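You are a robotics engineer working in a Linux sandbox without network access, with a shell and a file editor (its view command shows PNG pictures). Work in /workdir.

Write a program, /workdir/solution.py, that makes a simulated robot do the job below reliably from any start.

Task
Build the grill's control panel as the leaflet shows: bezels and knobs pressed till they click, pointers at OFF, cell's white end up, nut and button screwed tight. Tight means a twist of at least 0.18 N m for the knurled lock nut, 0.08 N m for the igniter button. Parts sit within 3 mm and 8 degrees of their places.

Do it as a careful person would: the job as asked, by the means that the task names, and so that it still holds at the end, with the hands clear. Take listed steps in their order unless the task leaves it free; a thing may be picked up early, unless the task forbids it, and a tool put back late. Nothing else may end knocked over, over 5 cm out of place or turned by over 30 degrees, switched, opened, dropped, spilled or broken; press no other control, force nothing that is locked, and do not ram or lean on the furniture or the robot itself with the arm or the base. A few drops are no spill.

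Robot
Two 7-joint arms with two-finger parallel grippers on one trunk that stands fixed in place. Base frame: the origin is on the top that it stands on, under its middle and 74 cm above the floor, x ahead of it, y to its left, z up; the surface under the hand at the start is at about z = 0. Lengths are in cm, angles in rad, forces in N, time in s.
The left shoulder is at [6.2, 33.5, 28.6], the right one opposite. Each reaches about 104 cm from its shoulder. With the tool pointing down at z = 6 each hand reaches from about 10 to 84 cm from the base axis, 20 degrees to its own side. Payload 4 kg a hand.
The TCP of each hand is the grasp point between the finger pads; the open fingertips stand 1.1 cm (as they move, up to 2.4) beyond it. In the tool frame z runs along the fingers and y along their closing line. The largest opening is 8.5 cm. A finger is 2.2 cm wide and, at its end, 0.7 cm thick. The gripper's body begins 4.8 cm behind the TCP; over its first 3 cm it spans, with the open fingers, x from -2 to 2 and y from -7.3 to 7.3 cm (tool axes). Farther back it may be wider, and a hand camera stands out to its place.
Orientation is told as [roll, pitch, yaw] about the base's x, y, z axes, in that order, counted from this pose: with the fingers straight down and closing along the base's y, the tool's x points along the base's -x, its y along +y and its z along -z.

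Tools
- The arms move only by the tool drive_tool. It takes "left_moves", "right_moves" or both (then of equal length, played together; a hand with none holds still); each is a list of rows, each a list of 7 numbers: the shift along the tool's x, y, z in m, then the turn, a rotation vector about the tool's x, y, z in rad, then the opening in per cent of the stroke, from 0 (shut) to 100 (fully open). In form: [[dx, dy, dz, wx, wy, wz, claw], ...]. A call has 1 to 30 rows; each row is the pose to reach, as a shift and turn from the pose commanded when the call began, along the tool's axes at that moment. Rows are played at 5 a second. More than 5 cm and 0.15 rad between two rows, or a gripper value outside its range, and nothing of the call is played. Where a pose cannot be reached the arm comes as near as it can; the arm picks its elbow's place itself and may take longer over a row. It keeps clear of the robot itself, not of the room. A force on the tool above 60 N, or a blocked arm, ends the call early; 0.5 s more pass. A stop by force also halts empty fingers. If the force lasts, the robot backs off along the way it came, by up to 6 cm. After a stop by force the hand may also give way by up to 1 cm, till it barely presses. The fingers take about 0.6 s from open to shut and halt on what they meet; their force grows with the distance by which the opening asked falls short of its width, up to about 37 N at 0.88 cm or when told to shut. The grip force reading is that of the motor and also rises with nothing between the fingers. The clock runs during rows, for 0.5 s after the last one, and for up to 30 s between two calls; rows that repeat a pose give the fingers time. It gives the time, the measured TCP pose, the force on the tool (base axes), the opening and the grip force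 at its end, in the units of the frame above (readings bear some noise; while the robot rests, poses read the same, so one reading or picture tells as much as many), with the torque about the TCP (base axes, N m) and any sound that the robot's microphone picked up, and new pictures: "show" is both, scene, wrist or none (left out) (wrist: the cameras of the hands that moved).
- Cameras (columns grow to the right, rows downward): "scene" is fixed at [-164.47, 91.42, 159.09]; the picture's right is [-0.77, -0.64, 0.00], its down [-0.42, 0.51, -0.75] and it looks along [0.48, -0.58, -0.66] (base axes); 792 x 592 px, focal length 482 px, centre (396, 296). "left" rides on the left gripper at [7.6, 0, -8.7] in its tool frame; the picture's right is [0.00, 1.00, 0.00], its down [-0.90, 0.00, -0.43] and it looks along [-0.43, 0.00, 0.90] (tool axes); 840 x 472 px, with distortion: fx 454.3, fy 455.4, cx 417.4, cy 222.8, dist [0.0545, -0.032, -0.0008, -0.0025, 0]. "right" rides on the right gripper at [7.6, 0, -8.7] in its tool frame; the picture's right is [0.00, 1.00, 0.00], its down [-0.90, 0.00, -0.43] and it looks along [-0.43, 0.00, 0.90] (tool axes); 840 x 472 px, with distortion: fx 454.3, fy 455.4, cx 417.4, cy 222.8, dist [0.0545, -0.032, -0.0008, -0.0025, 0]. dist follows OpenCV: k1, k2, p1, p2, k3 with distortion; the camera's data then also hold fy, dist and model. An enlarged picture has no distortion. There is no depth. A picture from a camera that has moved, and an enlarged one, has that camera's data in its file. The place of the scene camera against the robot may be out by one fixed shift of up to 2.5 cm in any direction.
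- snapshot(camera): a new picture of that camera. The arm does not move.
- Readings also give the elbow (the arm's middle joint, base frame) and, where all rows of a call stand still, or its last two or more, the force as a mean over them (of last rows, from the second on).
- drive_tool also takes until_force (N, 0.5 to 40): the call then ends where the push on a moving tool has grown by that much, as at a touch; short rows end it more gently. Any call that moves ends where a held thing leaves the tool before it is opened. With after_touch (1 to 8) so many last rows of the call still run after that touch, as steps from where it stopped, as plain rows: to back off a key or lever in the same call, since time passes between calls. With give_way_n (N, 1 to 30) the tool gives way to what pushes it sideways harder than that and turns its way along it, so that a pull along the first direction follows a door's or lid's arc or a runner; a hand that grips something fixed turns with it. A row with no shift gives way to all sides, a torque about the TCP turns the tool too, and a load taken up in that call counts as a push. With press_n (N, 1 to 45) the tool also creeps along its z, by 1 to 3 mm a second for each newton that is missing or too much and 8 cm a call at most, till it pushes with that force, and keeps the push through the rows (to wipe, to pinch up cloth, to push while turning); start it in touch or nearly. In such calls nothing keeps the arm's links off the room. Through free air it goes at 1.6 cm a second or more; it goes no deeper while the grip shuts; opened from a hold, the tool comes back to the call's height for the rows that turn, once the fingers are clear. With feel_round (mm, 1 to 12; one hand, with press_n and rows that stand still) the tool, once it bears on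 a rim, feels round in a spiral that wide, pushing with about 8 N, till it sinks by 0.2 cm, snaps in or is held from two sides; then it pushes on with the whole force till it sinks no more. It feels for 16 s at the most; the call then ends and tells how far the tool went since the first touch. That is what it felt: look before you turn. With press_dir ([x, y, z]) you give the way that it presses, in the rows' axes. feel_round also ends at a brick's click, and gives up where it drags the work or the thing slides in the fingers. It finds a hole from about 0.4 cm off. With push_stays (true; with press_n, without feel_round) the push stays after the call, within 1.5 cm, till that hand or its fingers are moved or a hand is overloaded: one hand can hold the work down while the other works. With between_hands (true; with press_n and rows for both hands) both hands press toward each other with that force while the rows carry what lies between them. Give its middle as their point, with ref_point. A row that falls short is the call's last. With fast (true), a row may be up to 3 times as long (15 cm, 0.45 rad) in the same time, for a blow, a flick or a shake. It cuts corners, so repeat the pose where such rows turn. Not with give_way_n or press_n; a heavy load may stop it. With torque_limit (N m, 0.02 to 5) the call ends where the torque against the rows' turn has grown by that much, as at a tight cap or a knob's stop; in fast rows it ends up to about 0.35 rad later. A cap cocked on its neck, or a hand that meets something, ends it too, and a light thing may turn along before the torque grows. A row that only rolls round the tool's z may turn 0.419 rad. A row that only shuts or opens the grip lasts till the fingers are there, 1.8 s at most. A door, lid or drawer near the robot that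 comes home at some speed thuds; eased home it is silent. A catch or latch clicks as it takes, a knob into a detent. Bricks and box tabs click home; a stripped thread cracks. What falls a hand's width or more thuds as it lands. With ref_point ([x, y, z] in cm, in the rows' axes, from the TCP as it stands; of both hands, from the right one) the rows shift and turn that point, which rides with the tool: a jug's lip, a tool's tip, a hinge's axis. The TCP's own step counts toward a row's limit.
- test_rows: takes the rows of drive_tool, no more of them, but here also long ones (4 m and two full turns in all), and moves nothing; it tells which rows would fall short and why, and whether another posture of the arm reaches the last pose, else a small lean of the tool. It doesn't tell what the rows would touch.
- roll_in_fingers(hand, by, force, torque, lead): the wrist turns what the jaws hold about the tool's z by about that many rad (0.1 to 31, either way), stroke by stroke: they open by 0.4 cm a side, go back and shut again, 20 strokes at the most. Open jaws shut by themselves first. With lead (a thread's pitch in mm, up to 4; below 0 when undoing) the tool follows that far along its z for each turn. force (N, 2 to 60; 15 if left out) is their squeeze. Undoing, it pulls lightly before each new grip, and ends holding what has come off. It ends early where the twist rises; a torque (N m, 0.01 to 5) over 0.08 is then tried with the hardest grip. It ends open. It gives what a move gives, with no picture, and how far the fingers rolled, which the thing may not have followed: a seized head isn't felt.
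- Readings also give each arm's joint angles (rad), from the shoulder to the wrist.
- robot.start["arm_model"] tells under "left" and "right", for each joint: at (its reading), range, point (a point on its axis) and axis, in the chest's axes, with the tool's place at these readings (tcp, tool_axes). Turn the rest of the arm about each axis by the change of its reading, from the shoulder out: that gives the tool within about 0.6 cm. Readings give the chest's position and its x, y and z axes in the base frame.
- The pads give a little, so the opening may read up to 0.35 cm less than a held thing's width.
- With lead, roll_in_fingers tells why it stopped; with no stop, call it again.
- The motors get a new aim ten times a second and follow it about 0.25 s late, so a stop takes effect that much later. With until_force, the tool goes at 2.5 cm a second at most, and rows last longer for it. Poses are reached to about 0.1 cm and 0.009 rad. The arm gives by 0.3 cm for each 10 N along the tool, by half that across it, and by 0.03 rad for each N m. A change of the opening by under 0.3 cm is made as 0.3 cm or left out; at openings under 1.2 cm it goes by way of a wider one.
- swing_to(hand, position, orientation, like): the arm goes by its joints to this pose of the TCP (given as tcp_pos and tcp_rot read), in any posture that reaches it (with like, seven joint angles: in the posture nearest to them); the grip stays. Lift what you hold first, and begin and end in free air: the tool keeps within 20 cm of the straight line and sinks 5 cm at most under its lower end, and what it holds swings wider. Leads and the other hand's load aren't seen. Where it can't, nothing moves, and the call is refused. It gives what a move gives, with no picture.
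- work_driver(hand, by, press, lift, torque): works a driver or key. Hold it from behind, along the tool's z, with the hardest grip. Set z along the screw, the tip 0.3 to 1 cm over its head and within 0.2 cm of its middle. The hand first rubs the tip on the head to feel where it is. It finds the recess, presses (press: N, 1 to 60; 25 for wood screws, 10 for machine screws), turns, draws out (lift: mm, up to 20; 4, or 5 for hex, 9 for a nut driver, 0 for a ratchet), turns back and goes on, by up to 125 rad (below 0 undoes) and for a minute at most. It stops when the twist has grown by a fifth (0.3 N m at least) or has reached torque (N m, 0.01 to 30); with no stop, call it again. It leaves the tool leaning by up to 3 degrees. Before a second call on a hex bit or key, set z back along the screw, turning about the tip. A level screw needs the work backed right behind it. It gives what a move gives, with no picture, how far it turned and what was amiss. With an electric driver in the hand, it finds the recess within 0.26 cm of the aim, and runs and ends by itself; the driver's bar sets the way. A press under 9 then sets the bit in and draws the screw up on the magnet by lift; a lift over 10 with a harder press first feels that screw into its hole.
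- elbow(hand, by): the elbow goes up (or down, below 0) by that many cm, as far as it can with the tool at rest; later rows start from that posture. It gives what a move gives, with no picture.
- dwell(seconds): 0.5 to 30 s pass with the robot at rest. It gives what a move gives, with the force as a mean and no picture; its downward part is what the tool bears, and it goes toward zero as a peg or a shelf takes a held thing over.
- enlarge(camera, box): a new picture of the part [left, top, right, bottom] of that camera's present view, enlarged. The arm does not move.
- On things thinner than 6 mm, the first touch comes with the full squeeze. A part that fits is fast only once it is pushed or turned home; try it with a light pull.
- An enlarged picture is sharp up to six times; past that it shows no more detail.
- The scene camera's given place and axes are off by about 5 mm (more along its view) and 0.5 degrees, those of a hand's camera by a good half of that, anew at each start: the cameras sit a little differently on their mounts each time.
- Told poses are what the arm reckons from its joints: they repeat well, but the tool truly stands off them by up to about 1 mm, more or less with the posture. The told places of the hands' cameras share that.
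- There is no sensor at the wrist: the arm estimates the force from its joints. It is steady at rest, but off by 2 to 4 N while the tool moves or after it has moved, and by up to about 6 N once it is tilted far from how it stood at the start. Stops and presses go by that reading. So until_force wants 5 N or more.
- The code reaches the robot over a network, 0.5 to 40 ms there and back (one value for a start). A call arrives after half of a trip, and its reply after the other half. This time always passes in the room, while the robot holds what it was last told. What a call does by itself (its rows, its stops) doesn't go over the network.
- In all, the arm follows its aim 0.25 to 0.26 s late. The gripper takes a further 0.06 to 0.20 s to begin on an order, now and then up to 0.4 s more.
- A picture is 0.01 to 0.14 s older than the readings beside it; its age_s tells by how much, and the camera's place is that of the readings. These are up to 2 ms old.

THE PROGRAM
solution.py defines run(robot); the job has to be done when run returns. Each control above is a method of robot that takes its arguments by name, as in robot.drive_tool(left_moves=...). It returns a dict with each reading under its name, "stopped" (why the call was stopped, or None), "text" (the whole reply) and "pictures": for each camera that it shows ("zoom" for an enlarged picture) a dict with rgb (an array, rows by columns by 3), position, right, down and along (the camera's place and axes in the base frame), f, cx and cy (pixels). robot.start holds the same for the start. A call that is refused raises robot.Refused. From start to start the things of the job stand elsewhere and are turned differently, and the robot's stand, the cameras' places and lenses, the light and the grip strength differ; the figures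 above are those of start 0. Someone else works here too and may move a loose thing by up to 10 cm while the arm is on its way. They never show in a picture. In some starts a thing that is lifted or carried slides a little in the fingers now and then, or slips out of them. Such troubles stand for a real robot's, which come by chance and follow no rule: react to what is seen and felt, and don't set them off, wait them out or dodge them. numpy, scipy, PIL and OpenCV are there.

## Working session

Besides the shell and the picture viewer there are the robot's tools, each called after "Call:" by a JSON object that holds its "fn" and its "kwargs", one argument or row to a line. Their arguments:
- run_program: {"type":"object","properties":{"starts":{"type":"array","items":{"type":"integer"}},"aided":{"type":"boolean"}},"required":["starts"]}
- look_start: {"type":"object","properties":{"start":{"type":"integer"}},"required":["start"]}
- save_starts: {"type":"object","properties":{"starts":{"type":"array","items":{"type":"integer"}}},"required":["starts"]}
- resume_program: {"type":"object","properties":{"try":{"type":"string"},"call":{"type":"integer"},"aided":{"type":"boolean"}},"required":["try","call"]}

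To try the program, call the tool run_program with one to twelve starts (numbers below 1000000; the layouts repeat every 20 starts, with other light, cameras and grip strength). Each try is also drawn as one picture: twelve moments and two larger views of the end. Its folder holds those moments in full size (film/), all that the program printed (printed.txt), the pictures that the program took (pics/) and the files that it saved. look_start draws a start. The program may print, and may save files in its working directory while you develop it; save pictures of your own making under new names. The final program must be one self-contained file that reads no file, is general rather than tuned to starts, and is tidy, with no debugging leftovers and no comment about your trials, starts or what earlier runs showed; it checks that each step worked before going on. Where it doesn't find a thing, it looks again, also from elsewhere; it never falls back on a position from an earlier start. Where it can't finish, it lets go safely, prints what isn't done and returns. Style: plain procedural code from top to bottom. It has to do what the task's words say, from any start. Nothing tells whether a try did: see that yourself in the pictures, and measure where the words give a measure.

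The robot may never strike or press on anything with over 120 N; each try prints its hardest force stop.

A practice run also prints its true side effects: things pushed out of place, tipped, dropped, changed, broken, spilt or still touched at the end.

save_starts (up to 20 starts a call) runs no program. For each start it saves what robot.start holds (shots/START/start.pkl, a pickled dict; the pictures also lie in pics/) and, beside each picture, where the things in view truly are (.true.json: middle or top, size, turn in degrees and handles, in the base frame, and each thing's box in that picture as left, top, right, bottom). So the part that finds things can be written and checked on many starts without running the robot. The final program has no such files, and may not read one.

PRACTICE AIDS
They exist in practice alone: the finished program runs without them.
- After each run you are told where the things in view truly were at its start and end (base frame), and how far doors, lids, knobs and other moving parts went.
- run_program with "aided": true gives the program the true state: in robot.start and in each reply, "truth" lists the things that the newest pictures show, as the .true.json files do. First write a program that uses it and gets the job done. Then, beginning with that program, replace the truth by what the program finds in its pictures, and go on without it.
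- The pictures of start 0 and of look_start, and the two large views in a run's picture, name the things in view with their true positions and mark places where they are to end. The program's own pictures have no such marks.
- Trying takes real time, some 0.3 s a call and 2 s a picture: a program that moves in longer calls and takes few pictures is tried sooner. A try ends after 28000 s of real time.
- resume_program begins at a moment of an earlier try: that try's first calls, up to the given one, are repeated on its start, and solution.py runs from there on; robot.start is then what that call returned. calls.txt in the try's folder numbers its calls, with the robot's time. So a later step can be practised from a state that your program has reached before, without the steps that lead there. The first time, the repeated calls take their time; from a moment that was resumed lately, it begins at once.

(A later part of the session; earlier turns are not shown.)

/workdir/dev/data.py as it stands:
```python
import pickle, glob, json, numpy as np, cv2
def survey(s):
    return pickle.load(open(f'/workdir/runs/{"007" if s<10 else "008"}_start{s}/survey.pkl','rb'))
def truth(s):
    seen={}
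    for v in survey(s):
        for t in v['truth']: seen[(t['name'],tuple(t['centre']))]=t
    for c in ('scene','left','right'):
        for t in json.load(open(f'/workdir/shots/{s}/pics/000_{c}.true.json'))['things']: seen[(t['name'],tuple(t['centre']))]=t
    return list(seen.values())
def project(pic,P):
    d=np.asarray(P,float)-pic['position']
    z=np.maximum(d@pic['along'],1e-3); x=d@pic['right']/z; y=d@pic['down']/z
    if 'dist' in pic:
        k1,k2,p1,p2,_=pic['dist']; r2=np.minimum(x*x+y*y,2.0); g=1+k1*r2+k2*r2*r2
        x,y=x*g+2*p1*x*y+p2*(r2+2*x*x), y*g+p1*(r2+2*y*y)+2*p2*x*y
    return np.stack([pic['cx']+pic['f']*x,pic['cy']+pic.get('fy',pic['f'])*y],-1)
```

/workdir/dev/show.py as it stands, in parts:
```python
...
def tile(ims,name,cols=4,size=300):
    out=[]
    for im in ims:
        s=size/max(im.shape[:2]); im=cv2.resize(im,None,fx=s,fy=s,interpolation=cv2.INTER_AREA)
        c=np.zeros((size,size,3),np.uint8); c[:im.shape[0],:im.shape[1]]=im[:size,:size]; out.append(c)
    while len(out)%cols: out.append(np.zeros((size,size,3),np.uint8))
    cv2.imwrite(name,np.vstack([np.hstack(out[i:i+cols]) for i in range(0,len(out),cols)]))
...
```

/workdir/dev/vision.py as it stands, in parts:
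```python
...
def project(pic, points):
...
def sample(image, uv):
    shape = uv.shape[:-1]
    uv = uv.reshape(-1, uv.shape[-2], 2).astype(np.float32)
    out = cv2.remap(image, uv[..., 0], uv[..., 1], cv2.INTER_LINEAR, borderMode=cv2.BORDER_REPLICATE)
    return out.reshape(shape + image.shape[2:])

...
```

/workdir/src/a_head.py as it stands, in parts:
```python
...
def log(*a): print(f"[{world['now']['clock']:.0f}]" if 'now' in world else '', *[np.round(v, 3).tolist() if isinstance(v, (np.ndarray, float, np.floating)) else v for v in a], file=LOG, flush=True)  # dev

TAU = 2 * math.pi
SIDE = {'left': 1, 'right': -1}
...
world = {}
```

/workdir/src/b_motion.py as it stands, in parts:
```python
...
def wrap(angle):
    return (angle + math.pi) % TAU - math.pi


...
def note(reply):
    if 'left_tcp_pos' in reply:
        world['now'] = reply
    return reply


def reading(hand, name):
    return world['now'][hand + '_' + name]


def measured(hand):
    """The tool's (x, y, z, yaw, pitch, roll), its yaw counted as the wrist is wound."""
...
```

Call:
{"fn": "run_program", "kwargs": {
  "starts": [21,22,25,27,29,30,32,36],
  "aided": true
}}

```text
start 21: the program ran to its end; ended at 145 s after 91 calls; force stops 0; side effects: none; picture: runs/016_start21/film.png
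truly, at the start (base frame, cm): control panel middle [45.3, 4.9, 1.7], turned -92.0 degrees; gas valve middle [50.9, 46.2, 3.2], turned 56.0 degrees; gas valve middle [30.8, 44.4, 3.2], turned 89.0 degrees; gas valve middle [14.0, 12.9, 3.2], turned -177.0 degrees; gas valve middle [6.9, 23.6, 3.2], turned 53.0 degrees; igniter module middle [30.3, 35.3, 3.7], turned 81.0 degrees; igniter cell middle [39.8, 55.0, 2.5], turned -161.0 degrees; knob bezel middle [14.3, -21.6, 0.7], turned 64.0 degrees; knob bezel middle [37.3, -28.6, 0.7], turned -76.0 degrees; control knob middle [25.8, -36.1, 1.6], turned -113.0 degrees; knob bezel middle [45.8, -25.9, 0.7], turned 176.0 degrees; control knob middle [41.4, -38.4, 1.6], turned -176.0 degrees; knob bezel middle [62.7, -25.2, 0.7], turned 168.0 degrees; control knob middle [59.1, -44.6, 1.6], turned 147.0 degrees; knurled lock nut middle [46.3, 33.6, 0.5], turned -3.0 degrees; igniter button middle [52.0, 52.5, 1.3], turned 75.0 degrees
truly, at the end (base frame, cm): control panel middle [45.3, 4.9, 1.7], turned -92.0 degrees; gas valve middle [30.8, 44.4, 3.2], turned 89.0 degrees; gas valve middle [14.0, 12.9, 3.2], turned -177.0 degrees; gas valve middle [6.9, 23.6, 3.2], turned 53.0 degrees; igniter module middle [30.3, 35.3, 3.7], turned 81.0 degrees; igniter cell middle [39.8, 55.0, 2.5], turned -161.0 degrees; knob bezel middle [14.3, -21.6, 0.7], turned 64.0 degrees; control knob middle [18.5, -44.5, 1.6], turned -168.0 degrees; knob bezel middle [37.3, -28.6, 0.7], turned -76.0 degrees; control knob middle [25.8, -36.1, 1.6], turned -113.0 degrees; knob bezel middle [45.8, -25.9, 0.7], turned 176.0 degrees; control knob middle [41.4, -38.4, 1.6], turned -176.0 degrees; knob bezel middle [62.7, -25.2, 0.7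], turned 168.0 degrees; control knob middle [59.1, -44.6, 1.6], turned 147.0 degrees; knurled lock nut middle [46.3, 33.6, 0.5], turned -3.0 degrees; igniter button middle [52.0, 52.5, 1.3], turned 75.0 degrees

start 22: the program ran to its end; ended at 153 s after 91 calls; force stops 0; side effects: none; picture: runs/016_start22/film.png
truly, at the start (base frame, cm): control panel middle [45.2, -26.0, 1.7], turned -90.0 degrees; gas valve middle [10.3, 7.1, 3.2], turned 71.0 degrees; gas valve middle [21.6, 4.7, 3.2], turned 178.0 degrees; gas valve middle [58.4, 16.5, 3.2], turned -162.0 degrees; gas valve middle [7.7, -11.5, 3.2], turned 142.0 degrees; igniter module middle [47.5, 6.0, 3.7], turned -118.0 degrees; igniter cell middle [35.8, 16.2, 2.5], turned -94.0 degrees; knob bezel middle [7.9, -45.7, 0.7], turned -8.0 degrees; control knob middle [12.4, -72.1, 1.6], turned -126.0 degrees; knob bezel middle [27.7, -60.8, 0.7], turned -63.0 degrees; control knob middle [22.0, -72.2, 1.6], turned -123.0 degrees; knob bezel middle [37.5, -60.0, 0.7], turned 3.0 degrees; control knob middle [36.4, -67.2, 1.6], turned 174.0 degrees; knob bezel middle [48.4, -54.9, 0.7], turned -93.0 degrees; control knob middle [58.5, -64.8, 1.6], turned -26.0 degrees; knurled lock nut middle [59.1, 7.8, 0.5], turned -17.0 degrees
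truly, at the end (base frame, cm): control panel middle [45.2, -26.0, 1.7], turned -90.0 degrees; gas valve middle [10.3, 7.1, 3.2], turned 71.0 degrees; gas valve middle [21.6, 4.7, 3.2], turned 178.0 degrees; gas valve middle [58.4, 16.5, 3.2], turned -162.0 degrees; gas valve middle [7.7, -11.5, 3.2], turned 142.0 degrees; igniter module middle [47.5, 6.0, 3.7], turned -118.0 degrees; knob bezel middle [7.9, -45.7, 0.7], turned -8.0 degrees; control knob middle [12.4, -72.1, 1.6], turned -126.0 degrees; knob bezel middle [27.7, -60.8, 0.7], turned -63.0 degrees; control knob middle [22.0, -72.2, 1.6], turned -123.0 degrees; knob bezel middle [37.5, -60.0, 0.7], turned 3.0 degrees; control knob middle [36.4, -67.2, 1.6], turned 174.0 degrees; knob bezel middle [48.4, -54.9, 0.7], turned -93.0 degrees; control knob middle [58.5, -64.8, 1.6], turned -26.0 degrees; kebab skewer middle [25.1, 36.1, 9.1], turned -90.0 degrees; kebab skewer middle [25.1, 31.4, 9.1], turned -90.0 degrees

start 25: the program ran to its end; ended at 148 s after 91 calls; force stops 0; side effects: none; picture: runs/016_start25/film.png
truly, at the start (base frame, cm): control panel middle [45.4, 5.0, 1.7], turned -88.0 degrees; gas valve middle [11.2, 45.7, 3.2], turned 14.0 degrees; gas valve middle [29.7, 36.3, 3.2], turned -156.0 degrees; gas valve middle [17.7, 39.3, 3.2], turned 167.0 degrees; gas valve middle [7.7, 19.1, 3.2], turned -45.0 degrees; igniter module middle [15.1, 14.6, 3.7], turned 169.0 degrees; igniter cell middle [26.6, 41.9, 2.5], turned 66.0 degrees; knob bezel middle [5.7, -16.6, 0.7], turned -118.0 degrees; control knob middle [22.2, -38.5, 1.6], turned 61.0 degrees; knob bezel middle [23.0, -26.7, 0.7], turned -113.0 degrees; control knob middle [35.3,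 -35.9, 1.6], turned -28.0 degrees; knob bezel middle [42.8, -26.4, 0.7], turned 165.0 degrees; control knob middle [36.7, -43.7, 1.6], turned 54.0 degrees; knob bezel middle [59.5, -27.3, 0.7], turned -88.0 degrees; control knob middle [55.2, -45.3, 1.6], turned 86.0 degrees; knurled lock nut middle [58.8, 33.0, 0.5], turned 49.0 degrees
truly, at the end (base frame, cm): control panel middle [45.4, 5.0, 1.7], turned -88.0 degrees; gas valve middle [11.2, 45.7, 3.2], turned 14.0 degrees; gas valve middle [29.7, 36.3, 3.2], turned -156.0 degrees; gas valve middle [17.7, 39.3, 3.2], turned 167.0 degrees; gas valve middle [7.7, 19.1, 3.2], turned -45.0 degrees; igniter module middle [15.1, 14.6, 3.7], turned 169.0 degrees; igniter cell middle [26.6, 41.9, 2.5], turned 66.0 degrees; knob bezel middle [5.7, -16.6, 0.7], turned -118.0 degrees; control knob middle [22.2, -38.5, 1.6], turned 61.0 degrees; knob bezel middle [23.0, -26.7, 0.7], turned -113.0 degrees; control knob middle [35.3, -35.9, 1.6], turned -28.0 degrees; knob bezel middle [42.8, -26.4, 0.7], turned 165.0 degrees; control knob middle [36.7, -43.7, 1.6], turned 54.0 degrees; knob bezel middle [59.5, -27.3, 0.7], turned -88.0 degrees; control knob middle [55.2, -45.3, 1.6], turned 86.0 degrees; knurled lock nut middle [58.8, 33.0, 0.5], turned 49.0 degrees

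start 27: the program ran to its end; ended at 144 s after 91 calls; force stops 0; side effects: none; picture: runs/016_start27/film.png
truly, at the start (base frame, cm): control panel middle [45.3, -6.4, 1.7], turned -91.0 degrees; gas valve middle [43.4, 28.4, 3.2], turned -147.0 degrees; gas valve middle [68.8, 26.8, 3.2], turned -111.0 degrees; gas valve middle [18.4, 41.4, 3.2], turned 97.0 degrees; gas valve middle [20.0, 29.9, 3.2], turned -170.0 degrees; igniter module middle [63.1, 18.8, 3.7], turned 147.0 degrees; igniter cell middle [38.4, 29.4, 2.5], turned 57.0 degrees; knob bezel middle [21.6, -43.1, 0.7], turned 58.0 degrees; knob bezel middle [34.2, -37.1, 0.7], turned -103.0 degrees; control knob middle [34.9, -47.4, 1.6], turned -121.0 degrees; knob bezel middle [42.6, -35.6, 0.7], turned 102.0 degrees; control knob middle [42.6, -44.5, 1.6], turned 22.0 degrees; knob bezel middle [59.5, -34.6, 0.7], turned 97.0 degrees; control knob middle [59.1, -42.7, 1.6], turned -156.0 degrees; knurled lock nut middle [47.3, 40.4, 0.5], turned -117.0 degrees; igniter button middle [63.2, 32.4, 1.3], turned -113.0 degrees
truly, at the end (base frame, cm): control panel middle [45.3, -6.4, 1.7], turned -91.0 degrees; gas valve middle [43.4, 28.4, 3.2], turned -147.0 degrees; gas valve middle [68.8, 26.8, 3.2], turned -111.0 degrees; gas valve middle [18.4, 41.4, 3.2], turned 97.0 degrees; gas valve middle [20.0, 29.9, 3.2], turned -170.0 degrees; igniter module middle [63.1, 18.8, 3.7], turned 147.0 degrees; igniter cell middle [38.4, 29.4, 2.5], turned 57.0 degrees; knob bezel middle [21.6, -43.1, 0.7], turned 58.0 degrees; control knob middle [23.7, -52.8, 1.6], turned 155.0 degrees; knob bezel middle [34.2, -37.1, 0.7], turned -103.0 degrees; control knob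 middle [34.9, -47.4, 1.6], turned -121.0 degrees; knob bezel middle [42.6, -35.6, 0.7], turned 102.0 degrees; control knob middle [42.6, -44.5, 1.6], turned 22.0 degrees; knob bezel middle [59.5, -34.6, 0.7], turned 97.0 degrees; control knob middle [59.1, -42.7, 1.6], turned -156.0 degrees; igniter button middle [63.2, 32.4, 1.3], turned -113.0 degrees

start 29: the program ran to its end; ended at 153 s after 91 calls; force stops 0; side effects: none; picture: runs/016_start29/film.png
truly, at the start (base frame, cm): control panel middle [45.8, -18.1, 1.7], turned -90.0 degrees; gas valve middle [21.1, -9.3, 3.2], turned 134.0 degrees; gas valve middle [42.6, 27.1, 3.2], turned -54.0 degrees; gas valve middle [4.2, 8.3, 3.2], turned -162.0 degrees; igniter module middle [8.6, -0.2, 3.7], turned 103.0 degrees; igniter cell middle [51.1, 23.2, 2.5], turned -2.0 degrees; knob bezel middle [22.5, -47.7, 0.7], turned 123.0 degrees; control knob middle [5.9, -45.0, 1.6], turned 94.0 degrees; knob bezel middle [32.2, -46.9, 0.7], turned -98.0 degrees; knob bezel middle [40.9, -50.4, 0.7], turned -78.0 degrees; control knob middle [33.2, -60.3, 1.6], turned 156.0 degrees; knob bezel middle [50.2, -50.3, 0.7], turned 62.0 degrees; control knob middle [42.5, -59.6, 1.6], turned 162.0 degrees; knurled lock nut middle [57.9, 11.6, 0.5], turned 167.0 degrees; igniter button middle [64.3, 18.4, 1.3], turned 108.0 degrees; leaflet middle [64.0, -19.8, 13.3], turned -90.0 degrees
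truly, at the end (base frame, cm): control panel middle [45.8, -18.1, 1.7], turned -90.0 degrees; gas valve middle [21.1, -9.3, 3.2], turned 134.0 degrees; gas valve middle [42.6, 27.1, 3.2], turned -54.0 degrees; gas valve middle [4.2, 8.3, 3.2], turned -162.0 degrees; gas valve middle [31.6, 25.6, 3.2], turned -125.0 degrees; igniter module middle [8.6, -0.2, 3.7], turned 103.0 degrees; igniter cell middle [51.1, 23.2, 2.5], turned -2.0 degrees; knob bezel middle [22.5, -47.7, 0.7], turned 123.0 degrees; control knob middle [5.9, -45.0, 1.6], turned 94.0 degrees; knob bezel middle [32.2, -46.9, 0.7], turned -98.0 degrees; control knob middle [22.1, -55.5, 1.6], turned 88.0 degrees; knob bezel middle [40.9, -50.4, 0.7], turned -78.0 degrees; control knob middle [33.2, -60.3, 1.6], turned 156.0 degrees; knob bezel middle [50.2, -50.3, 0.7], turned 62.0 degrees; control knob middle [42.5, -59.6, 1.6], turned 162.0 degrees; knurled lock nut middle [57.9, 11.6, 0.5], turned 167.0 degrees

start 30: the program ran to its end; ended at 150 s after 91 calls; force stops 0; side effects: none; picture: runs/016_start30/film.png
truly, at the start (base frame, cm): control panel middle [44.6, 12.0, 1.7], turned -93.0 degrees; gas valve middle [35.5, 57.3, 3.2], turned 75.0 degrees; gas valve middle [17.7, 44.1, 3.2], turned 116.0 degrees; gas valve middle [23.5, 53.2, 3.2], turned 68.0 degrees; igniter module middle [43.4, 61.7, 3.7], turned 175.0 degrees; igniter cell middle [55.0, 52.0, 2.5], turned 140.0 degrees; control knob middle [11.4, -17.5, 1.6], turned 110.0 degrees; knob bezel middle [33.8, -19.4, 0.7], turned -89.0 degrees; knob bezel middle [42.6, -19.9, 0.7], turned -90.0 degrees; control knob middle [34.6, -34.4, 1.6], turned 149.0 degrees; knob bezel middle [60.0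, -16.6, 0.7], turned -89.0 degrees; control knob middle [52.1, -34.2, 1.6], turned -60.0 degrees; knurled lock nut middle [45.0, 42.1, 0.5], turned 89.0 degrees; igniter button middle [59.9, 54.4, 1.3], turned -133.0 degrees; kebab skewer middle [30.1, 67.1, 9.1], turned -90.0 degrees; kebab skewer middle [25.1, 67.1, 9.1], turned -90.0 degrees
truly, at the end (base frame, cm): control panel middle [44.6, 12.0, 1.7], turned -93.0 degrees; gas valve middle [35.5, 57.3, 3.2], turned 75.0 degrees; gas valve middle [17.7, 44.1, 3.2], turned 116.0 degrees; gas valve middle [23.5, 53.2, 3.2], turned 68.0 degrees; igniter module middle [43.4, 61.7, 3.7], turned 175.0 degrees; igniter cell middle [55.0, 52.0, 2.5], turned 140.0 degrees; knob bezel middle [12.6, -4.9, 0.7], turned -119.0 degrees; control knob middle [11.4, -17.5, 1.6], turned 110.0 degrees; knob bezel middle [33.8, -19.4, 0.7], turned -89.0 degrees; control knob middle [21.7, -30.2, 1.6], turned -94.0 degrees; knob bezel middle [42.6, -19.9, 0.7], turned -90.0 degrees; control knob middle [34.6, -34.4, 1.6], turned 149.0 degrees; knob bezel middle [60.0, -16.6, 0.7], turned -89.0 degrees; control knob middle [52.1, -34.2, 1.6], turned -60.0 degrees; knurled lock nut middle [45.0, 42.1, 0.5], turned 89.0 degrees; igniter button middle [59.9, 54.4, 1.3], turned -133.0 degrees

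start 32: the program ran to its end; ended at 156 s after 91 calls; force stops 0; side effects: none; picture: runs/016_start32/film.png
truly, at the start (base frame, cm): control panel middle [40.0, 1.5, 1.7], turned -91.0 degrees; gas valve middle [10.9, 4.5, 3.2], turned 92.0 degrees; gas valve middle [22.8, 42.7, 3.2], turned 154.0 degrees; igniter cell middle [30.8, 42.5, 2.5], turned 112.0 degrees; knob bezel middle [5.4, -18.4, 0.7], turned -147.0 degrees; control knob middle [21.8, -45.2, 1.6], turned -87.0 degrees; knob bezel middle [25.5, -29.7, 0.7], turned -112.0 degrees; control knob middle [16.3, -38.5, 1.6], turned -88.0 degrees; knob bezel middle [36.7, -29.3, 0.7], turned -62.0 degrees; control knob middle [33.0, -41.0, 1.6], turned 170.0 degrees; knob bezel middle [56.9, -27.9, 0.7], turned 100.0 degrees; control knob middle [42.3, -44.5, 1.6], turned 47.0 degrees; knurled lock nut middle [56.2, 35.7, 0.5], turned 36.0 degrees; igniter button middle [57.0, 44.4, 1.3], turned -174.0 degrees; leaflet middle [59.3, 1.3, 13.3], turned -90.0 degrees; spit rod middle [38.0, 70.4, 2.4], turned 0.0 degrees
truly, at the end (base frame, cm): control panel middle [40.0, 1.5, 1.7], turned -91.0 degrees; gas valve middle [10.9, 4.5, 3.2], turned 92.0 degrees; gas valve middle [22.8, 42.7, 3.2], turned 154.0 degrees; igniter cell middle [30.8, 42.5, 2.5], turned 112.0 degrees; knob bezel middle [5.4, -18.4, 0.7], turned -147.0 degrees; control knob middle [21.8, -45.2, 1.6], turned -87.0 degrees; knob bezel middle [25.5, -29.7, 0.7], turned -112.0 degrees; control knob middle [16.3, -38.5, 1.6], turned -88.0 degrees; knob bezel middle [36.7, -29.3, 0.7], turned -62.0 degrees; control knob middle [33.0, -41.0, 1.6], turned 170.0 degrees; knob bezel middle [56.9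, -27.9, 0.7], turned 100.0 degrees; control knob middle [42.3, -44.5, 1.6], turned 47.0 degrees; smoking chips carton middle [16.5, -66.0, 0.8], turned 5.0 degrees; rub tin middle [2.5, -65.5, 0.8], turned -6.0 degrees

start 36: the program ran to its end; ended at 148 s after 91 calls; force stops 0; side effects: none; picture: runs/016_start36/film.png
truly, at the start (base frame, cm): control panel middle [46.4, -5.8, 1.7], turned -89.0 degrees; gas valve middle [49.6, 23.0, 3.2], turned -4.0 degrees; igniter module middle [20.5, 24.6, 3.7], turned -173.0 degrees; igniter cell middle [41.2, 22.0, 2.5], turned 68.0 degrees; knob bezel middle [18.8, -24.6, 0.7], turned -51.0 degrees; control knob middle [16.0, -38.9, 1.6], turned 118.0 degrees; knob bezel middle [29.9, -37.6, 0.7], turned -104.0 degrees; control knob middle [23.4, -52.1, 1.6], turned 26.0 degrees; knob bezel middle [41.6, -35.9, 0.7], turned -82.0 degrees; control knob middle [39.2, -46.0, 1.6], turned -84.0 degrees; knob bezel middle [54.7, -41.7, 0.7], turned -12.0 degrees; control knob middle [53.3, -52.2, 1.6], turned -113.0 degrees; knurled lock nut middle [58.8, 16.4, 0.5], turned -140.0 degrees; igniter button middle [67.1, 22.7, 1.3], turned -142.0 degrees; leaflet middle [64.4, -8.9, 13.3], turned -88.0 degrees; kebab skewer middle [25.1, 51.4, 9.1], turned -90.0 degrees
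truly, at the end (base frame, cm): control panel middle [46.4, -5.8, 1.7], turned -89.0 degrees; igniter module middle [20.5, 24.6, 3.7], turned -173.0 degrees; knob bezel middle [18.8, -24.6, 0.7], turned -51.0 degrees; control knob middle [16.0, -38.9, 1.6], turned 118.0 degrees; knob bezel middle [29.9, -37.6, 0.7], turned -104.0 degrees; control knob middle [23.4, -52.1, 1.6], turned 26.0 degrees; knob bezel middle [41.6, -35.9, 0.7], turned -82.0 degrees; control knob middle [39.2, -46.0, 1.6], turned -84.0 degrees; knob bezel middle [54.7, -41.7, 0.7], turned -12.0 degrees; control knob middle [53.3, -52.2, 1.6], turned -113.0 degrees; kebab skewer middle [25.1, 51.4, 9.1], turned -90.0 degrees; rub tin middle [7.5, -75.5, 0.8], turned -6.0 degrees; smoking chips carton middle [21.5, -76.0, 0.8], turned 5.0 degrees
```

```bash
cd /workdir; grep -h "stopped\|refused" runs/016*/log.txt | cut -c1-200| head; grep -A12 "ready" runs/016_start22/log.txt | cut -c1-190 | head -14
```

```text
[77] ready [0.367, 0.286, -0.028, 1.543, 0.01, 1.314, -0.401]
[86] before [30.37, -14.02, 19.01, -0.394, 0.0, 0.0] [0.688, 0.742, -0.756, 1.36, 0.511, 1.239, 2.059] [28.2, 15.71, 59.89]
[88] elbow [21.12, 13.32, 62.6] None []
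[88] left calib [30.39, -14.01, 19.02, -0.394, 0.0, -0.002] [0.941, 0.634, -0.257, 1.374, 0.164, 1.154, 2.32]
[90] before [30.39, -13.95, 11.96, 0.59, 0.0, -0.002] [1.091, 0.698, 0.003, 1.48, -0.002, 0.963, 1.463] [18.89, 9.31, 60.8]
[91] elbow [18.89, 9.31, 60.8] None []
[91] left calib [30.44, -13.97, 12.03, 0.59, -0.002, -0.002] [1.091, 0.696, 0.003, 1.478, -0.002, 0.963, 1.464]
[93] before [30.4, -14.01, 18.99, 1.564, 0.003, 0.0] [1.239, 0.618, 0.258, 1.391, -0.166, 1.15, 0.618] [14.5, 10.0, 62.81]
[94] elbow [14.5, 10.0, 62.81] None []
[94] left calib [30.4, -14.0, 18.97, 1.56, 0.004, 0.0] [1.239, 0.618, 0.258, 1.391, -0.164, 1.15, 0.621]
[96] before [30.35, -14.04, 12.02, 2.538, -0.004, 0.002] [1.368, 0.731, 0.482, 1.485, -0.375, 1.021, -0.19] [12.31, 5.41, 59.71]
[97] elbow [13.71, 6.2, 60.11] None []
[97] left calib [30.39, -14.02, 12.0, 2.536, -0.004, 0.002] [1.312, 0.717, 0.384, 1.484, -0.3, 1.002, -0.244]
--
```

```bash
cd /workdir; cat > dev/data2.py <<'E'
import pickle, glob, json, numpy as np, cv2, sys, os
sys.path.insert(0,'/workdir/dev')
import data
STARTS=[14,17,21,22,25,27,29,30,32,36]
def views(s):
    V=pickle.load(open(glob.glob(f'/workdir/runs/01[56]_start{s}/views.pkl')[0],'rb'))
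    for v in V:
        v['pic']['rgb']=cv2.imdecode(v['pic']['rgb'],1)
        for k in ('position','right','down','along'): v['pic'][k]=np.array(v['pic'][k],float)
    return V
_T={}
def truth(s):
    if s%20 in _T: return _T[s%20]
    f=f'/tmp/truth{s%20}.json'
    if not os.path.exists(f):
        seen=data.truth(s%20)
        for g in glob.glob('/workdir/runs/01[56]_start*/views.pkl'):
            if int(g.split('start')[1].split('/')[0])%20==s%20:
                for v in pickle.load(open(g,'rb')): seen+=v['truth']
        out=[]
        for t in seen:
            if not any(t['name']==u['name'] and np.hypot(*(np.array(t['centre'])-u['centre'])[:2])<1 for u in out): out.append(t)
        json.dump(out,open(f,'w'))
    _T[s%20]=json.load(open(f)); return _T[s%20]
NAMES={'gas valve':'valve','igniter module':'module','igniter cell':'cell','knurled lock nut':'nut','igniter button':'button','knob bezel':'bezel','control knob':'knob','control panel':'panel'}
def pose_of(t):
    k=NAMES.get(t['name']); x,y,z=t['centre']; a=np.radians(t['yaw'])
    if k in('valve','knob','panel'): a+=np.pi/2
    if k=='module': a+=np.pi/2
    if k=='valve': x-=1.2*np.cos(a); y-=1.2*np.sin(a)
    return k,x,y,a
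def parts(s): return [pose_of(t) for t in truth(s) if t['name'] in NAMES]
def load(*names):
    ns={}; os.chdir('/tmp')
    for n in names: exec(compile(open(f'/workdir/src/{n}.py').read(),n,'exec'),ns)
    return ns
E
cat > /tmp/c.py <<'E'
import sys; sys.path.insert(0,'/workdir/dev')
from data2 import *
from vision import project, sample
import collections
def lab(rgb):
    g=np.log(cv2.GaussianBlur(rgb.astype(np.float32),(0,0),0.7)+4)
    return np.dstack([g[...,0]-g[...,1],g[...,1]-g[...,2],g.mean(2)])
def R(r,z,n=8): return [(r*np.cos(a),r*np.sin(a),z) for a in np.arange(n)*6.283/n]
SP={'valve':{'body':[(.95,.75,3.4),(.95,-.75,3.4),(-1,.75,3.4),(-1,-.75,3.4)],'nozzle':[(2,0,2.5),(2.7,0,2.5)],'collar':R(.6,4.0),'stemtop':[(0,0,6.4)]},
'module':{'mtop':[(1,1.5,4.8),(-1,1.5,4.8),(1,-1.5,4.8),(-1,-1.5,4.8)],'bore':R(.3,7.4,4)},'cell':{'celltop':R(.35,5,6),'cellbody':[(0,0,1.0)]},
'nut':{'nut':R(1.38,1),'nutin':[(0,0,.5)]},'button':{'red':R(.5,2.5,4),'skirt':R(1.25,2)},'bezel':{'bezel':R(1.7,.7),'bezelin':[(0,0,.4)],'wood':R(3.8,0)},'knob':{'ktop':R(1.2,3.2)[1:],'pointer':[(1.2,0,3.2)]},
'panel':{'plate':[(-4,y,1.5) for y in (-21,-13,-3,3,13,21)],'bar':[(-14.75,y,3.2) for y in (-14,-4,4,14)],'base':[(-11,y,1.2) for y in (-4,4)]}}
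D=collections.defaultdict(list)
for s in STARTS:
    V=[v for v in views(s) if v['tag']=='survey']
    for hand in ('left','right'):
        W=[v for v in V if v['hand']==hand]; L=[lab(v['pic']['rgb']) for v in W]
        A=np.concatenate([l[:280:4,::4].reshape(-1,3) for l in L]); m=(A[:,0]>.15)&(A[:,0]<.7)&(A[:,1]>.25)&(A[:,1]<.85)
        wood=np.median(A[m],0)
        ls=[]
        for v,l in zip(W,L):
            mm=(np.abs(l[...,:2]-wood[:2])<.1).all(2); w=np.array([wood[0],wood[1],np.median(l[...,2][mm])]); ls.append(w[2])
            for k,x,y,a in parts(s):
                for n,P in SP[k].items():
                    P=np.array(P); c,sn=np.cos(a),np.sin(a)
                    if n in('bar','base'): c,sn=1,0
                    Q=np.stack([x+c*P[:,0]-sn*P[:,1],y+sn*P[:,0]+c*P[:,1],P[:,2]],1); uv=project(v['pic'],Q)
                    if (uv[:,0]>60).all() and (uv[:,0]<780).all() and (uv[:,1]>5).all() and (uv[:,1]<280).all(): D[n]+=list(sample(l,uv[None])[0]-w)
        print(s,hand,np.round(wood,2),np.round(np.ptp(ls),2),end=' | ')
print()
for n,d in D.items():
    d=np.array(d); print(f'{n:9s}',len(d),*[np.round(np.percentile(d[:,i],[5,25,50,75,95]),2) for i in range(3)])
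import pickle; pickle.dump(dict(D),open('/tmp/D.pkl','wb'))
im=np.full((700,900,3),255,np.uint8); cols=dict(body=(0,170,220),nozzle=(0,100,140),wood=(40,40,140),red=(0,0,255),pointer=(255,0,255),bezel=(160,160,160),ktop=(255,200,0),nut=(0,0,0),mtop=(90,0,0),celltop=(255,0,0),cellbody=(0,200,0),base=(0,255,255))
for n,c in cols.items():
    for a,b,l in np.array(D[n])[:: max(1,len(D[n])//300)]: cv2.circle(im,(int(350+a*400),int(300-b*400)),2,c,-1)
cv2.imwrite('/tmp/a.png',im)
E
python3 /tmp/c.py
```

```text
14 left [0.2  0.32 4.53] 0.21 | 14 right [0.34 0.38 4.49] 0.18 | 17 left [0.31 0.41 4.55] 0.29 | 17 right [0.31 0.39 4.45] 0.14 | 21 left [0.31 0.37 4.72] 0.13 | 21 right [0.28 0.37 4.71] 0.09 | 22 left [0.28 0.36 4.53] 0.23 | 22 right [0.25 0.37 4.44] 0.23 | 25 left [0.3  0.4  4.61] 0.2 | 25 right [0.3  0.39 4.56] 0.15 | 27 left [0.25 0.37 4.46] 0.16 | 27 right [0.24 0.37 4.5 ] 0.14 | 29 left [0.32 0.39 4.21] 0.2 | 29 right [0.28 0.38 4.41] 0.17 | 30 left [0.25 0.39 4.48] 0.17 | 30 right [0.27 0.37 4.45] 1.54 | 32 left [0.29 0.38 4.61] 0.14 | 32 right [0.3  0.39 4.41] 0.12 | 36 left [0.24 0.33 4.51] 0.12 | 36 right [0.26 0.31 4.56] 0.18 | 
nutin     42 [-0.08 -0.03 -0.02 -0.01  0.01] [-0.16 -0.06 -0.03 -0.01  0.03] [-0.66 -0.57 -0.47 -0.37 -0.31]
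body      500 [-0.2  -0.1  -0.06 -0.01  0.09] [-0.11  0.09  0.15  0.21  0.4 ] [-0.65 -0.15  0.21  0.45  0.73]
nozzle    268 [-0.13 -0.07 -0.02  0.03  0.11] [0.04 0.13 0.22 0.32 0.47] [-0.69 -0.39 -0.09  0.23  0.52]
collar    1008 [-0.27 -0.23 -0.17 -0.07  0.04] [-0.35 -0.29 -0.16  0.05  0.23] [-0.42  0.03  0.39  0.68  0.89]
stemtop   121 [-0.24 -0.11 -0.07 -0.01  0.06] [-0.16  0.05  0.13  0.18  0.34] [-0.36 -0.03  0.32  0.57  0.78]
celltop   186 [-0.27 -0.25 -0.24 -0.23 -0.15] [-0.34 -0.32 -0.3  -0.28 -0.2 ] [0.17 0.53 0.69 0.78 0.9 ]
cellbody  35 [-0.77 -0.45 -0.26 -0.2  -0.11] [-0.3  -0.09  0.15  0.22  0.27] [-0.91 -0.78 -0.67 -0.09  0.65]
nut       256 [-0.28 -0.27 -0.25 -0.18 -0.03] [-0.38 -0.37 -0.35 -0.28 -0.06] [-0.95 -0.35 -0.22 -0.15 -0.01]
red       108 [0.42 0.7  0.75 0.8  0.86] [-0.3  -0.28 -0.26 -0.24 -0.22] [-0.8  -0.47 -0.38 -0.3  -0.19]
skirt     216 [-0.18 -0.08 -0.03  0.05  0.71] [-0.36 -0.32 -0.23 -0.09 -0.01] [-1.25 -0.98 -0.73 -0.44 -0.14]
mtop      128 [-0.29 -0.27 -0.25 -0.22 -0.09] [-0.4  -0.37 -0.35 -0.33 -0.2 ] [-2.28 -0.87 -0.61 -0.38 -0.17]
bore      128 [-0.34 -0.29 -0.25 -0.2  -0.13] [-0.46 -0.39 -0.36 -0.32 -0.19] [-2.89 -2.49 -2.22 -1.92 -1.17]
base      94 [-0.1  -0.09 -0.08 -0.07 -0.05] [-0.11 -0.09 -0.05 -0.04 -0.02] [0.12 0.24 0.31 0.37 0.43]
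bezel     864 [-0.3  -0.26 -0.23 -0.18 -0.13] [-0.4  -0.35 -0.3  -0.24 -0.15] [-0.51 -0.24  0.1   0.44  1.04]
bezelin   126 [-0.15 -0.03 -0.01 -0.    0.02] [-0.25 -0.06 -0.02  0.    0.04] [-0.39 -0.27 -0.21 -0.12  0.29]
ktop      742 [-0.29 -0.25 -0.23 -0.19 -0.13] [-0.4  -0.34 -0.31 -0.23 -0.14] [-0.41 -0.15  0.16  0.42  1.01]
pointer   108 [-0.23 -0.12  0.08  0.19  0.31] [-0.35 -0.24 -0.11  0.03  0.35] [-0.29  0.01  0.18  0.29  0.92]
wood      728 [-0.05 -0.01 -0.    0.01  0.02] [-0.12 -0.03 -0.    0.02  0.04] [-0.27 -0.12 -0.03  0.04  0.13]
bar       4 [-0.08 -0.08 -0.07 -0.05 -0.02] [-0.15 -0.14 -0.12 -0.07  0.02] [-0.41 -0.33 -0.25 -0.18 -0.12]
```

View /tmp/a.png

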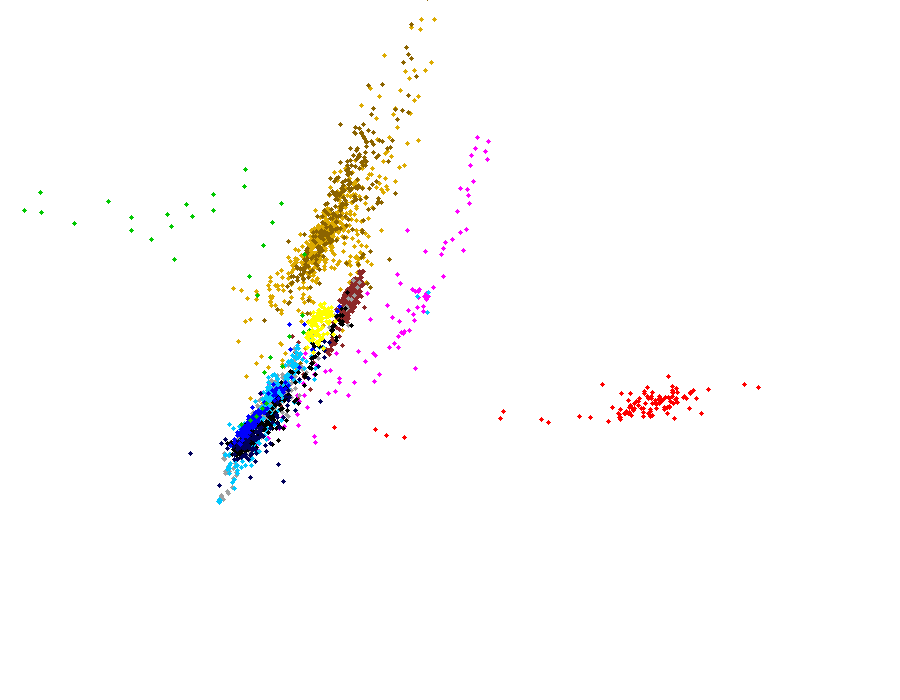

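```bash
cd /workdir; cat > src/c_parts.py <<'E'


# ---------------------------------------------------------------- the things
# Each thing is described in its own frame: z up from its foot, x toward the far side once it is built in.
# The jig and the panel have their origin on the igniter's axis.
# A point of an outline is (x, y, z) and the edge's direction there.

def ring(radius, z, count=12, x=0.0, y=0.0):
    a = np.arange(count) * TAU / count
    return np.column_stack([x + radius * np.cos(a), y + radius * np.sin(a), z + 0 * a, -np.sin(a), np.cos(a), 0 * a])


def stroke(start, end, count=8):
    start, along = np.array(start, float), np.subtract(end, start)
    return np.hstack([start + np.linspace(0, 1, count)[:, None] * along, np.tile(along / np.linalg.norm(along), (count, 1))])


def oblong(half_x, half_y, z, count=8):
    a, b = 0.8 * half_x, 0.8 * half_y
    return np.vstack([stroke((s * half_x, -b, z), (s * half_x, b, z), count) for s in (-1, 1)]
                     + [stroke((-a, s * half_y, z), (a, s * half_y, z), count) for s in (-1, 1)])


def joined(*outlines):
    return np.vstack(outlines)


ROW_X = 2.9
ROW_Y = (18.5, 8.5, -8.5, -18.5)

# The colours by which a thing is known: first those that do not depend on its turn, then those that do.
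MARKS = {
    'jig': ([('orange', joined(ring(1.7, 2.6), ring(2.3, 2.6))), ('plain', ring(0.6, 1.8))],
            [('orange', oblong(1.65, 2.27, 2.6, 4)), ('grey', stroke((ROW_X, -7, 3.2), (ROW_X, 7, 3.2))),
             ('plain', stroke((ROW_X + 2, -7, 2), (ROW_X + 2, 7, 2))),
             ('dark', joined(*[ring(0.15, 3.2, 4, ROW_X, y) for y in ROW_Y[1:3]]))]),
    'panel': ([('grey', ring(1.6, 1.5)), ('plain', ring(0.5, 1.4)), ('grey', ring(2.3, 1.5))],
              [('plain', joined(*[ring(1.1, 1.4, 8, ROW_X, y) for y in ROW_Y[1:3]])),
               ('grey', joined(*[ring(2.1, 1.5, 8, ROW_X, y) for y in ROW_Y[1:3]]))]),
    'valve': ([('brass', ring(1.05, 3.2)), ('pale', ring(0.6, 4.0)), ('brass', stroke((0, 0, 5.2), (0, 0, 6.3), 3))],
              [('brass', stroke((1.7, 0, 2.4), (3.3, 0, 2.4), 5)),
               ('wood', joined(*[stroke((2.2, y, 2.4), (3.4, y, 2.4), 3) for y in (-1.1, 1.1)]))]),
    'module': ([('black', ring(0.4, 7.4, 6)), ('grey', ring(1.25, 4.8)), ('plain', ring(3.6, 2.4))],
               [('grey', oblong(1.15, 1.75, 4.8, 4)), ('plain', oblong(1.8, 2.4, 4.8, 4))]),
    'nut': ([('grey', ring(1.38, 0.9)), ('plain', ring(0.45, 0.5, 6)), ('plain', ring(2.2, 0.5))], []),
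    'cell': ([('white', ring(0.4, 5.0, 6)), ('wood', ring(1.3, 5.0)), ('cell', stroke((0, 0, 0.6), (0, 0, 3), 4))], []),
    'button': ([('red', ring(0.6, 2.5, 6)), ('dark', ring(1.3, 1.7)), ('plain', ring(2.2, 1.0))], []),
    'bezel': ([('grey', ring(1.5, 0.6)), ('plain', ring(0.5, 0.3, 6)), ('plain', ring(3.4, 0.6)), ('grey', ring(2.15, 0.7))], []),
    'knob': ([('grey', joined(ring(0.5, 3.2, 6), ring(1.55, 3.2))), ('plain', ring(3.0, 2.0))],
             [('orange', stroke((0.8, 0, 3.2), (1.6, 0, 3.2), 4))]),
}
E
cat > src/d_vision.py <<'E'


# ---------------------------------------------------------------- the pictures

def ramp(value, zero, one):
    return np.clip((value - zero) / (one - zero), 0, 1)


def hues(rgb):
    """Red over green, green over blue, and brightness, all as logarithms."""
    logs = np.log(cv2.GaussianBlur(rgb.astype(np.float32), (0, 0), 0.7) + 4)
    return np.dstack([logs[..., 0] - logs[..., 1], logs[..., 1] - logs[..., 2], logs.mean(2)])


def wood_hue(views):
    """The bench's colour as this camera shows it: the commonest brown in its pictures."""
    seen = np.concatenate([hues(view['rgb'])[:280:4, ::4].reshape(-1, 3) for view in views])
    brown = seen[(seen[:, 0] > 0.12) & (seen[:, 1] > 0.22) & (seen[:, 2] > 3.4)]
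    hue = np.median(brown, 0)
    for _ in range(3):
        hue = np.median(brown[np.abs(brown - hue)[:, :2].max(1) < 0.08], 0)
    return hue


def colours(view):
    """How much each pixel looks like each material, judged against the bench's wood."""
    if 'colours' not in view:
        a, b, light = np.moveaxis(hues(view['rgb']) - world['wood'][view['hand']], 2, 0)
        bleached, reddish = -1.35 * a - 1.89 * b, 0.81 * a - 0.58 * b
        grey = ramp(bleached, 0.3, 0.6) * ramp(np.abs(reddish), 0.18, 0.09)
        green = ramp(reddish, -0.15, -0.3) * ramp(a, -0.2, -0.35)
        white = grey * ramp(light, -0.15, 0.25)
        maps = {'grey': grey, 'white': white, 'cell': np.maximum(green, white),
                'plain': ramp(bleached, 0.6, 0.3) * ramp(np.abs(reddish), 0.25, 0.12),
                'wood': ramp(np.abs(bleached), 0.6, 0.3) * ramp(np.abs(reddish), 0.11, 0.06),
                'brass': ramp(reddish, -0.04, -0.1) * ramp(bleached, 0.75, 0.4) * (1 - green),
                'pale': ramp(bleached, 0.0, 0.5), 'orange': ramp(reddish, 0.04, 0.13), 'red': ramp(reddish, 0.3, 0.5),
                'dark': ramp(light, -0.1, -0.5), 'black': ramp(light, -0.8, -1.4)}
        view['colours'] = {name: (255 * image).astype(np.uint8) for name, image in maps.items()}
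    return view['colours']


def as_view(picture, hand, tool, opening):
    view = {name: picture[name] for name in ('rgb', 'f', 'fy', 'cx', 'cy', 'dist')}
    return dict(view, hand=hand, tool=tool, opening=opening, position=np.array(picture['position'], float),
                axes=np.column_stack([picture['right'], picture['down'], picture['along']]).astype(float))


def look(robot, hand):
    picture = note(robot.snapshot(camera=hand))['pictures'][hand]
    return as_view(picture, hand, measured(hand), reading(hand, 'opening'))


def camera(view, mount=None):
    """The camera's place and axes, corrected by how it was found to sit on its mount."""
    mount = world['mount'][view['hand']] if mount is None else mount
    return view['position'] + view['axes'] @ mount[:3], view['axes'] @ Rotation.from_rotvec(mount[3:6]).as_matrix()


def project(view, points, mount=None):
    position, axes = camera(view, mount)
    seen = (points - position) @ axes
    depth = np.maximum(seen[..., 2], 1e-3)
    x, y = seen[..., 0] / depth, seen[..., 1] / depth
    k1, k2, p1, p2 = view['dist'][:4]
    r2 = np.minimum(x * x + y * y, 2.0)
    gain = 1 + k1 * r2 + k2 * r2 * r2
    x, y = x * gain + 2 * p1 * x * y + p2 * (r2 + 2 * x * x), y * gain + p1 * (r2 + 2 * y * y) + 2 * p2 * x * y
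    return np.stack([view['cx'] + view['f'] * x, view['cy'] + view['fy'] * y], -1)


def shown(view, pixels):
    """Whether these pixels lie in the picture and clear of the fingers."""
    u, v = pixels[..., 0], pixels[..., 1]
    height, width = view['rgb'].shape[:2]
    free = (v < view['cy'] + 34 + 3 * view['opening']) | (np.abs(u - view['cx']) < 16 * view['opening'])
    return free & (u > 2) & (u < width - 3) & (v > 2) & (v < height - 3)


def sample(image, pixels):
    flat = pixels.reshape(-1, 2).astype(np.float32)
    grid = np.resize(flat, (len(flat) // 1024 + 1, 1024, 2))
    values = cv2.remap(image, grid, None, cv2.INTER_LINEAR, borderMode=cv2.BORDER_REPLICATE)
    return values.reshape(-1, *image.shape[2:])[:len(flat)].reshape(pixels.shape[:-1] + image.shape[2:])


def spread(points, places):
    """The points of a thing for each of its places (x, y, z, yaw)."""
    x, y, z, yaw = np.moveaxis(np.asarray(places, float), -1, 0)[..., None]
    c, s = np.cos(yaw), np.sin(yaw)
    return np.stack([x + c * points[:, 0] - s * points[:, 1], y + s * points[:, 0] + c * points[:, 1], z + points[:, 2]], -1)


def likeness(views, marks, places):
    """From 0 to 1, how well each place shows the marks, in the three views that show them best."""
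    scores = np.zeros((len(views), len(places)), np.float32)
    for view, score in zip(views, scores):
        alive = np.flatnonzero(shown(view, project(view, places[:, :3] + [0, 0, marks[0][1][0, 2]])))
        product = np.ones(len(alive))
        for colour, points in marks:
            pixels = project(view, spread(points, places[alive]))
            visible = shown(view, pixels)
            share = (sample(colours(view)[colour], pixels) * visible).sum(1) / np.maximum(visible.sum(1), 0.5 * len(points))
            product = product * share / 255
            alive, product = alive[product > 0.02], product[product > 0.02]
        score[alive] = product ** (2 / len(marks))
    return np.sort(scores, 0)[-3:].mean(0)


def square_grid(middle, half, step):
    axis = np.arange(-half, half + step / 2, step)
    return np.stack(np.meshgrid(axis + middle[0], axis + middle[1], middle[2], middle[3], indexing='ij'), -1).reshape(-1, 4)


def search(views, kind, middle, half, count=8):
    """The likeliest places of a kind of thing within a square, best first, each with its likeness."""
    round_marks, turned_marks = MARKS[kind]
    marks = round_marks + turned_marks
    places = square_grid([*middle[:3], 0.0], half, 0.3)
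    scores = likeness(views, round_marks, places)
    found = []
    while len(found) < count and scores.max() > 0.1:
        place = places[scores.argmax()]
        scores[np.linalg.norm(places[:, :2] - place[:2], axis=1) < 2.5] = 0
        turns = np.outer(np.arange(0, TAU, 0.035), [0, 0, 0, 1]) if turned_marks else np.zeros((1, 4))
        for shifts in (turns, square_grid([0, 0, 0, 0], 0.6, 0.1), turns):
            near = likeness(views, marks, place + shifts)
            best = shifts[near >= 0.97 * near.max()]
            place = place + (shifts[near.argmax()] if shifts is turns else best.mean(0))
        found.append((float(near.max()), place))
    return sorted(found, key=lambda item: -item[0])
E
cat > /tmp/d.py <<'E'
import sys,time; sys.path.insert(0,'/workdir/dev')
from data2 import *
import data
ns=load('a_head','b_motion','c_parts','d_vision'); globals().update({k:v for k,v in ns.items() if k not in('views','truth','parts','load')})
def setup(s,old=False):
    if old: V=[as_view(v['pic'],v['hand'],None,8.5) for v in data.survey(s)]
    else: V=[as_view(v['pic'],v['hand'],v['pose'],8.5) for v in views(s) if v['tag']=='survey']
    world['mount']={h:np.zeros(6) for h in SIDE}; world['wood']={h:wood_hue([v for v in V if v['hand']==h]) for h in SIDE}
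    return V
if __name__=='__main__':
  old=sys.argv[1]=='old'
  for s in map(int,sys.argv[2:]):
    V=setup(s,old); P=parts(s); t=time.time(); out=[]
    for kind in MARKS:
        F=search(V,kind,(32,0,0),82)
        T=[(x,y,a) for k,x,y,a in P if k==kind]
        if kind=='panel': T=[(x-2.9*np.cos(a),y-2.9*np.sin(a),a) for x,y,a in T]
        good=[];bad=[]
        for sc,p in F:
            m=[q for q in T if np.hypot(*(p[:2]-q[:2]))<1]
            if m:
                e=wrap(p[3]-m[0][2]) if kind!='module' else wrap(2*(p[3]-m[0][2]))/2
                good.append(f'{sc:.2f}'+(f'(yaw{e:.2f})' if MARKS[kind][1] and abs(e)>.2 else ''))
            else: bad.append(f'{sc:.2f}'+(f'@{p[0]:.0f},{p[1]:.0f}' if sc>.4 else ''))
        out.append(f"{kind} {' '.join(good)}{' MISS'*(len(T)-len(good))} / {' '.join(bad[:2 if kind=='jig' else 1])}")
    print(s,f'{time.time()-t:.0f}s',' | '.join(out),flush=True)
E
(python3 /tmp/d.py new 14 17 21 22 25 > /tmp/o1 2>&1 & python3 /tmp/d.py new 27 29 30 32 36 > /tmp/o2 2>&1; wait); cat /tmp/o1 /tmp/o2
```

```text
14 32s jig  / 0.71@17,-16 0.23 | panel 1.00 / 0.78@36,-5 | valve 0.91 0.89 0.86 0.58 / 0.29 | module 0.99 / 0.47@38,8 | nut 1.00 / 0.52@34,59 | cell 0.90 / 0.73@45,-18 | button 0.99 /  | bezel 1.00 1.00 1.00 0.67 / 0.50@33,-14 | knob 0.93 0.93 0.92 0.89(yaw0.25) / 0.26
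17 27s jig  / 0.65@22,4 0.36 | panel 1.00 / 0.75@40,20 | valve 0.79 0.75 0.72 0.69 / 0.37 | module 0.90 / 0.53@36,20 | nut 0.99 / 0.54@4,-13 | cell 0.68 / 0.71@49,3 | button 0.94 /  | bezel 1.00 1.00 1.00 0.99 / 0.52@36,3 | knob 0.93 0.91 0.82 MISS / 0.38
21 19s jig  / 0.71@27,4 0.34 | panel 1.00 / 0.73@46,14 | valve 0.80 0.79 0.79 0.74 / 0.32 | module 0.96 / 0.48@40,2 | nut 0.96 / 0.53@62,-25 | cell 0.86 / 0.61@54,4 | button 0.99 /  | bezel 1.00 1.00 1.00 0.98 / 0.50@42,5 | knob 0.94 0.93 0.79(yaw0.24) 0.51 / 0.35
22 25s jig  / 0.83@27,-26 0.31 | panel 1.00 / 0.72@45,-44 | valve 0.88 0.86 0.86 0.74 / 0.18 | module 0.96 / 0.46@41,-8 | nut 1.00 / 0.47@55,-50 | cell 0.85 / 0.79@43,49 | button 0.99 /  | bezel 1.00 1.00 1.00 0.99 / 0.50@42,-26 | knob 0.85 0.82 0.74 MISS / 0.30
25 19s jig  / 0.78@27,4 0.35 | panel 1.00 / 0.66@45,-3 | valve 0.89 0.87 0.87 0.77 / 0.17 | module 0.95 / 0.48@41,2 | nut 1.00 / 0.46@9,-16 | cell 0.87 / 0.61@30,24 | button 0.97 /  | bezel 1.00 1.00 0.99 0.98 / 0.50@49,-16 | knob 0.93 0.89(yaw0.30) 0.87 0.84 / 0.48@14,14
27 34s jig  / 0.72@27,-6 0.32 | panel 1.00 / 0.62@34,-37 | valve 0.94 0.91 0.88 MISS / 0.29 | module 0.58 / 0.48@40,-9 | nut 1.00 / 0.46@59,-34 | cell 0.84 / 0.70@43,54 | button 0.99 /  | bezel 1.00 1.00 1.00 0.99 / 0.50@43,-6 | knob 0.89 0.87 0.76 MISS / 0.41@63,19
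29 23s jig  / 0.80@27,-16 0.33 | panel 1.00 / 0.67@41,-50 | valve 0.90 0.90 0.88 0.76 / 0.28 | module 0.93 / 0.50@41,-10 | nut 1.00 / 0.53@44,44 | cell 0.92 / 0.81@43,59 | button 1.00 / 0.11 | bezel 1.00 1.00 1.00 1.00 / 0.51@43,-18 | knob 0.92 0.87 0.71 0.29(yaw-0.20) / 0.40
30 27s jig  / 0.66@27,14 0.32 | panel 1.00 / 0.70@33,-19 | valve 0.90 0.89 0.83 0.82 / 0.21 | module 0.97 / 0.47@39,3 | nut 1.00 / 0.52@34,-19 | cell 0.84 / 0.73@44,-19 | button 0.98 /  | bezel 1.00 1.00 0.99 0.97 / 0.51@42,12 | knob 0.90 0.86 0.74 MISS / 0.83@21,-29
32 26s jig  / 0.71@22,4 0.35 | panel 1.00 / 0.66@43,-11 | valve 0.91 0.87 0.86 0.83 / 0.28 | module 0.94 / 0.54@35,-20 | nut 1.00 / 0.51@36,-29 | cell 0.74 / 0.74@50,1 | button 1.00 /  | bezel 1.00 1.00 1.00 0.98 / 0.53@37,1 | knob 0.92 0.90 0.90 0.69 / 0.25
36 17s jig  / 0.73@27,-6 0.37 | panel 1.00 / 0.62@46,2 | valve 0.92 0.90 0.86 0.74 / 0.18 | module 0.92 / 0.50@41,-9 | nut 1.00 / 0.47@19,-24 | cell 0.85 / 0.65@43,-35 | button 0.67 /  | bezel 1.00 1.00 1.00 1.00 / 0.50@43,-6 | knob 0.92 0.89(yaw-0.20) 0.72 0.70 / 0.39
```

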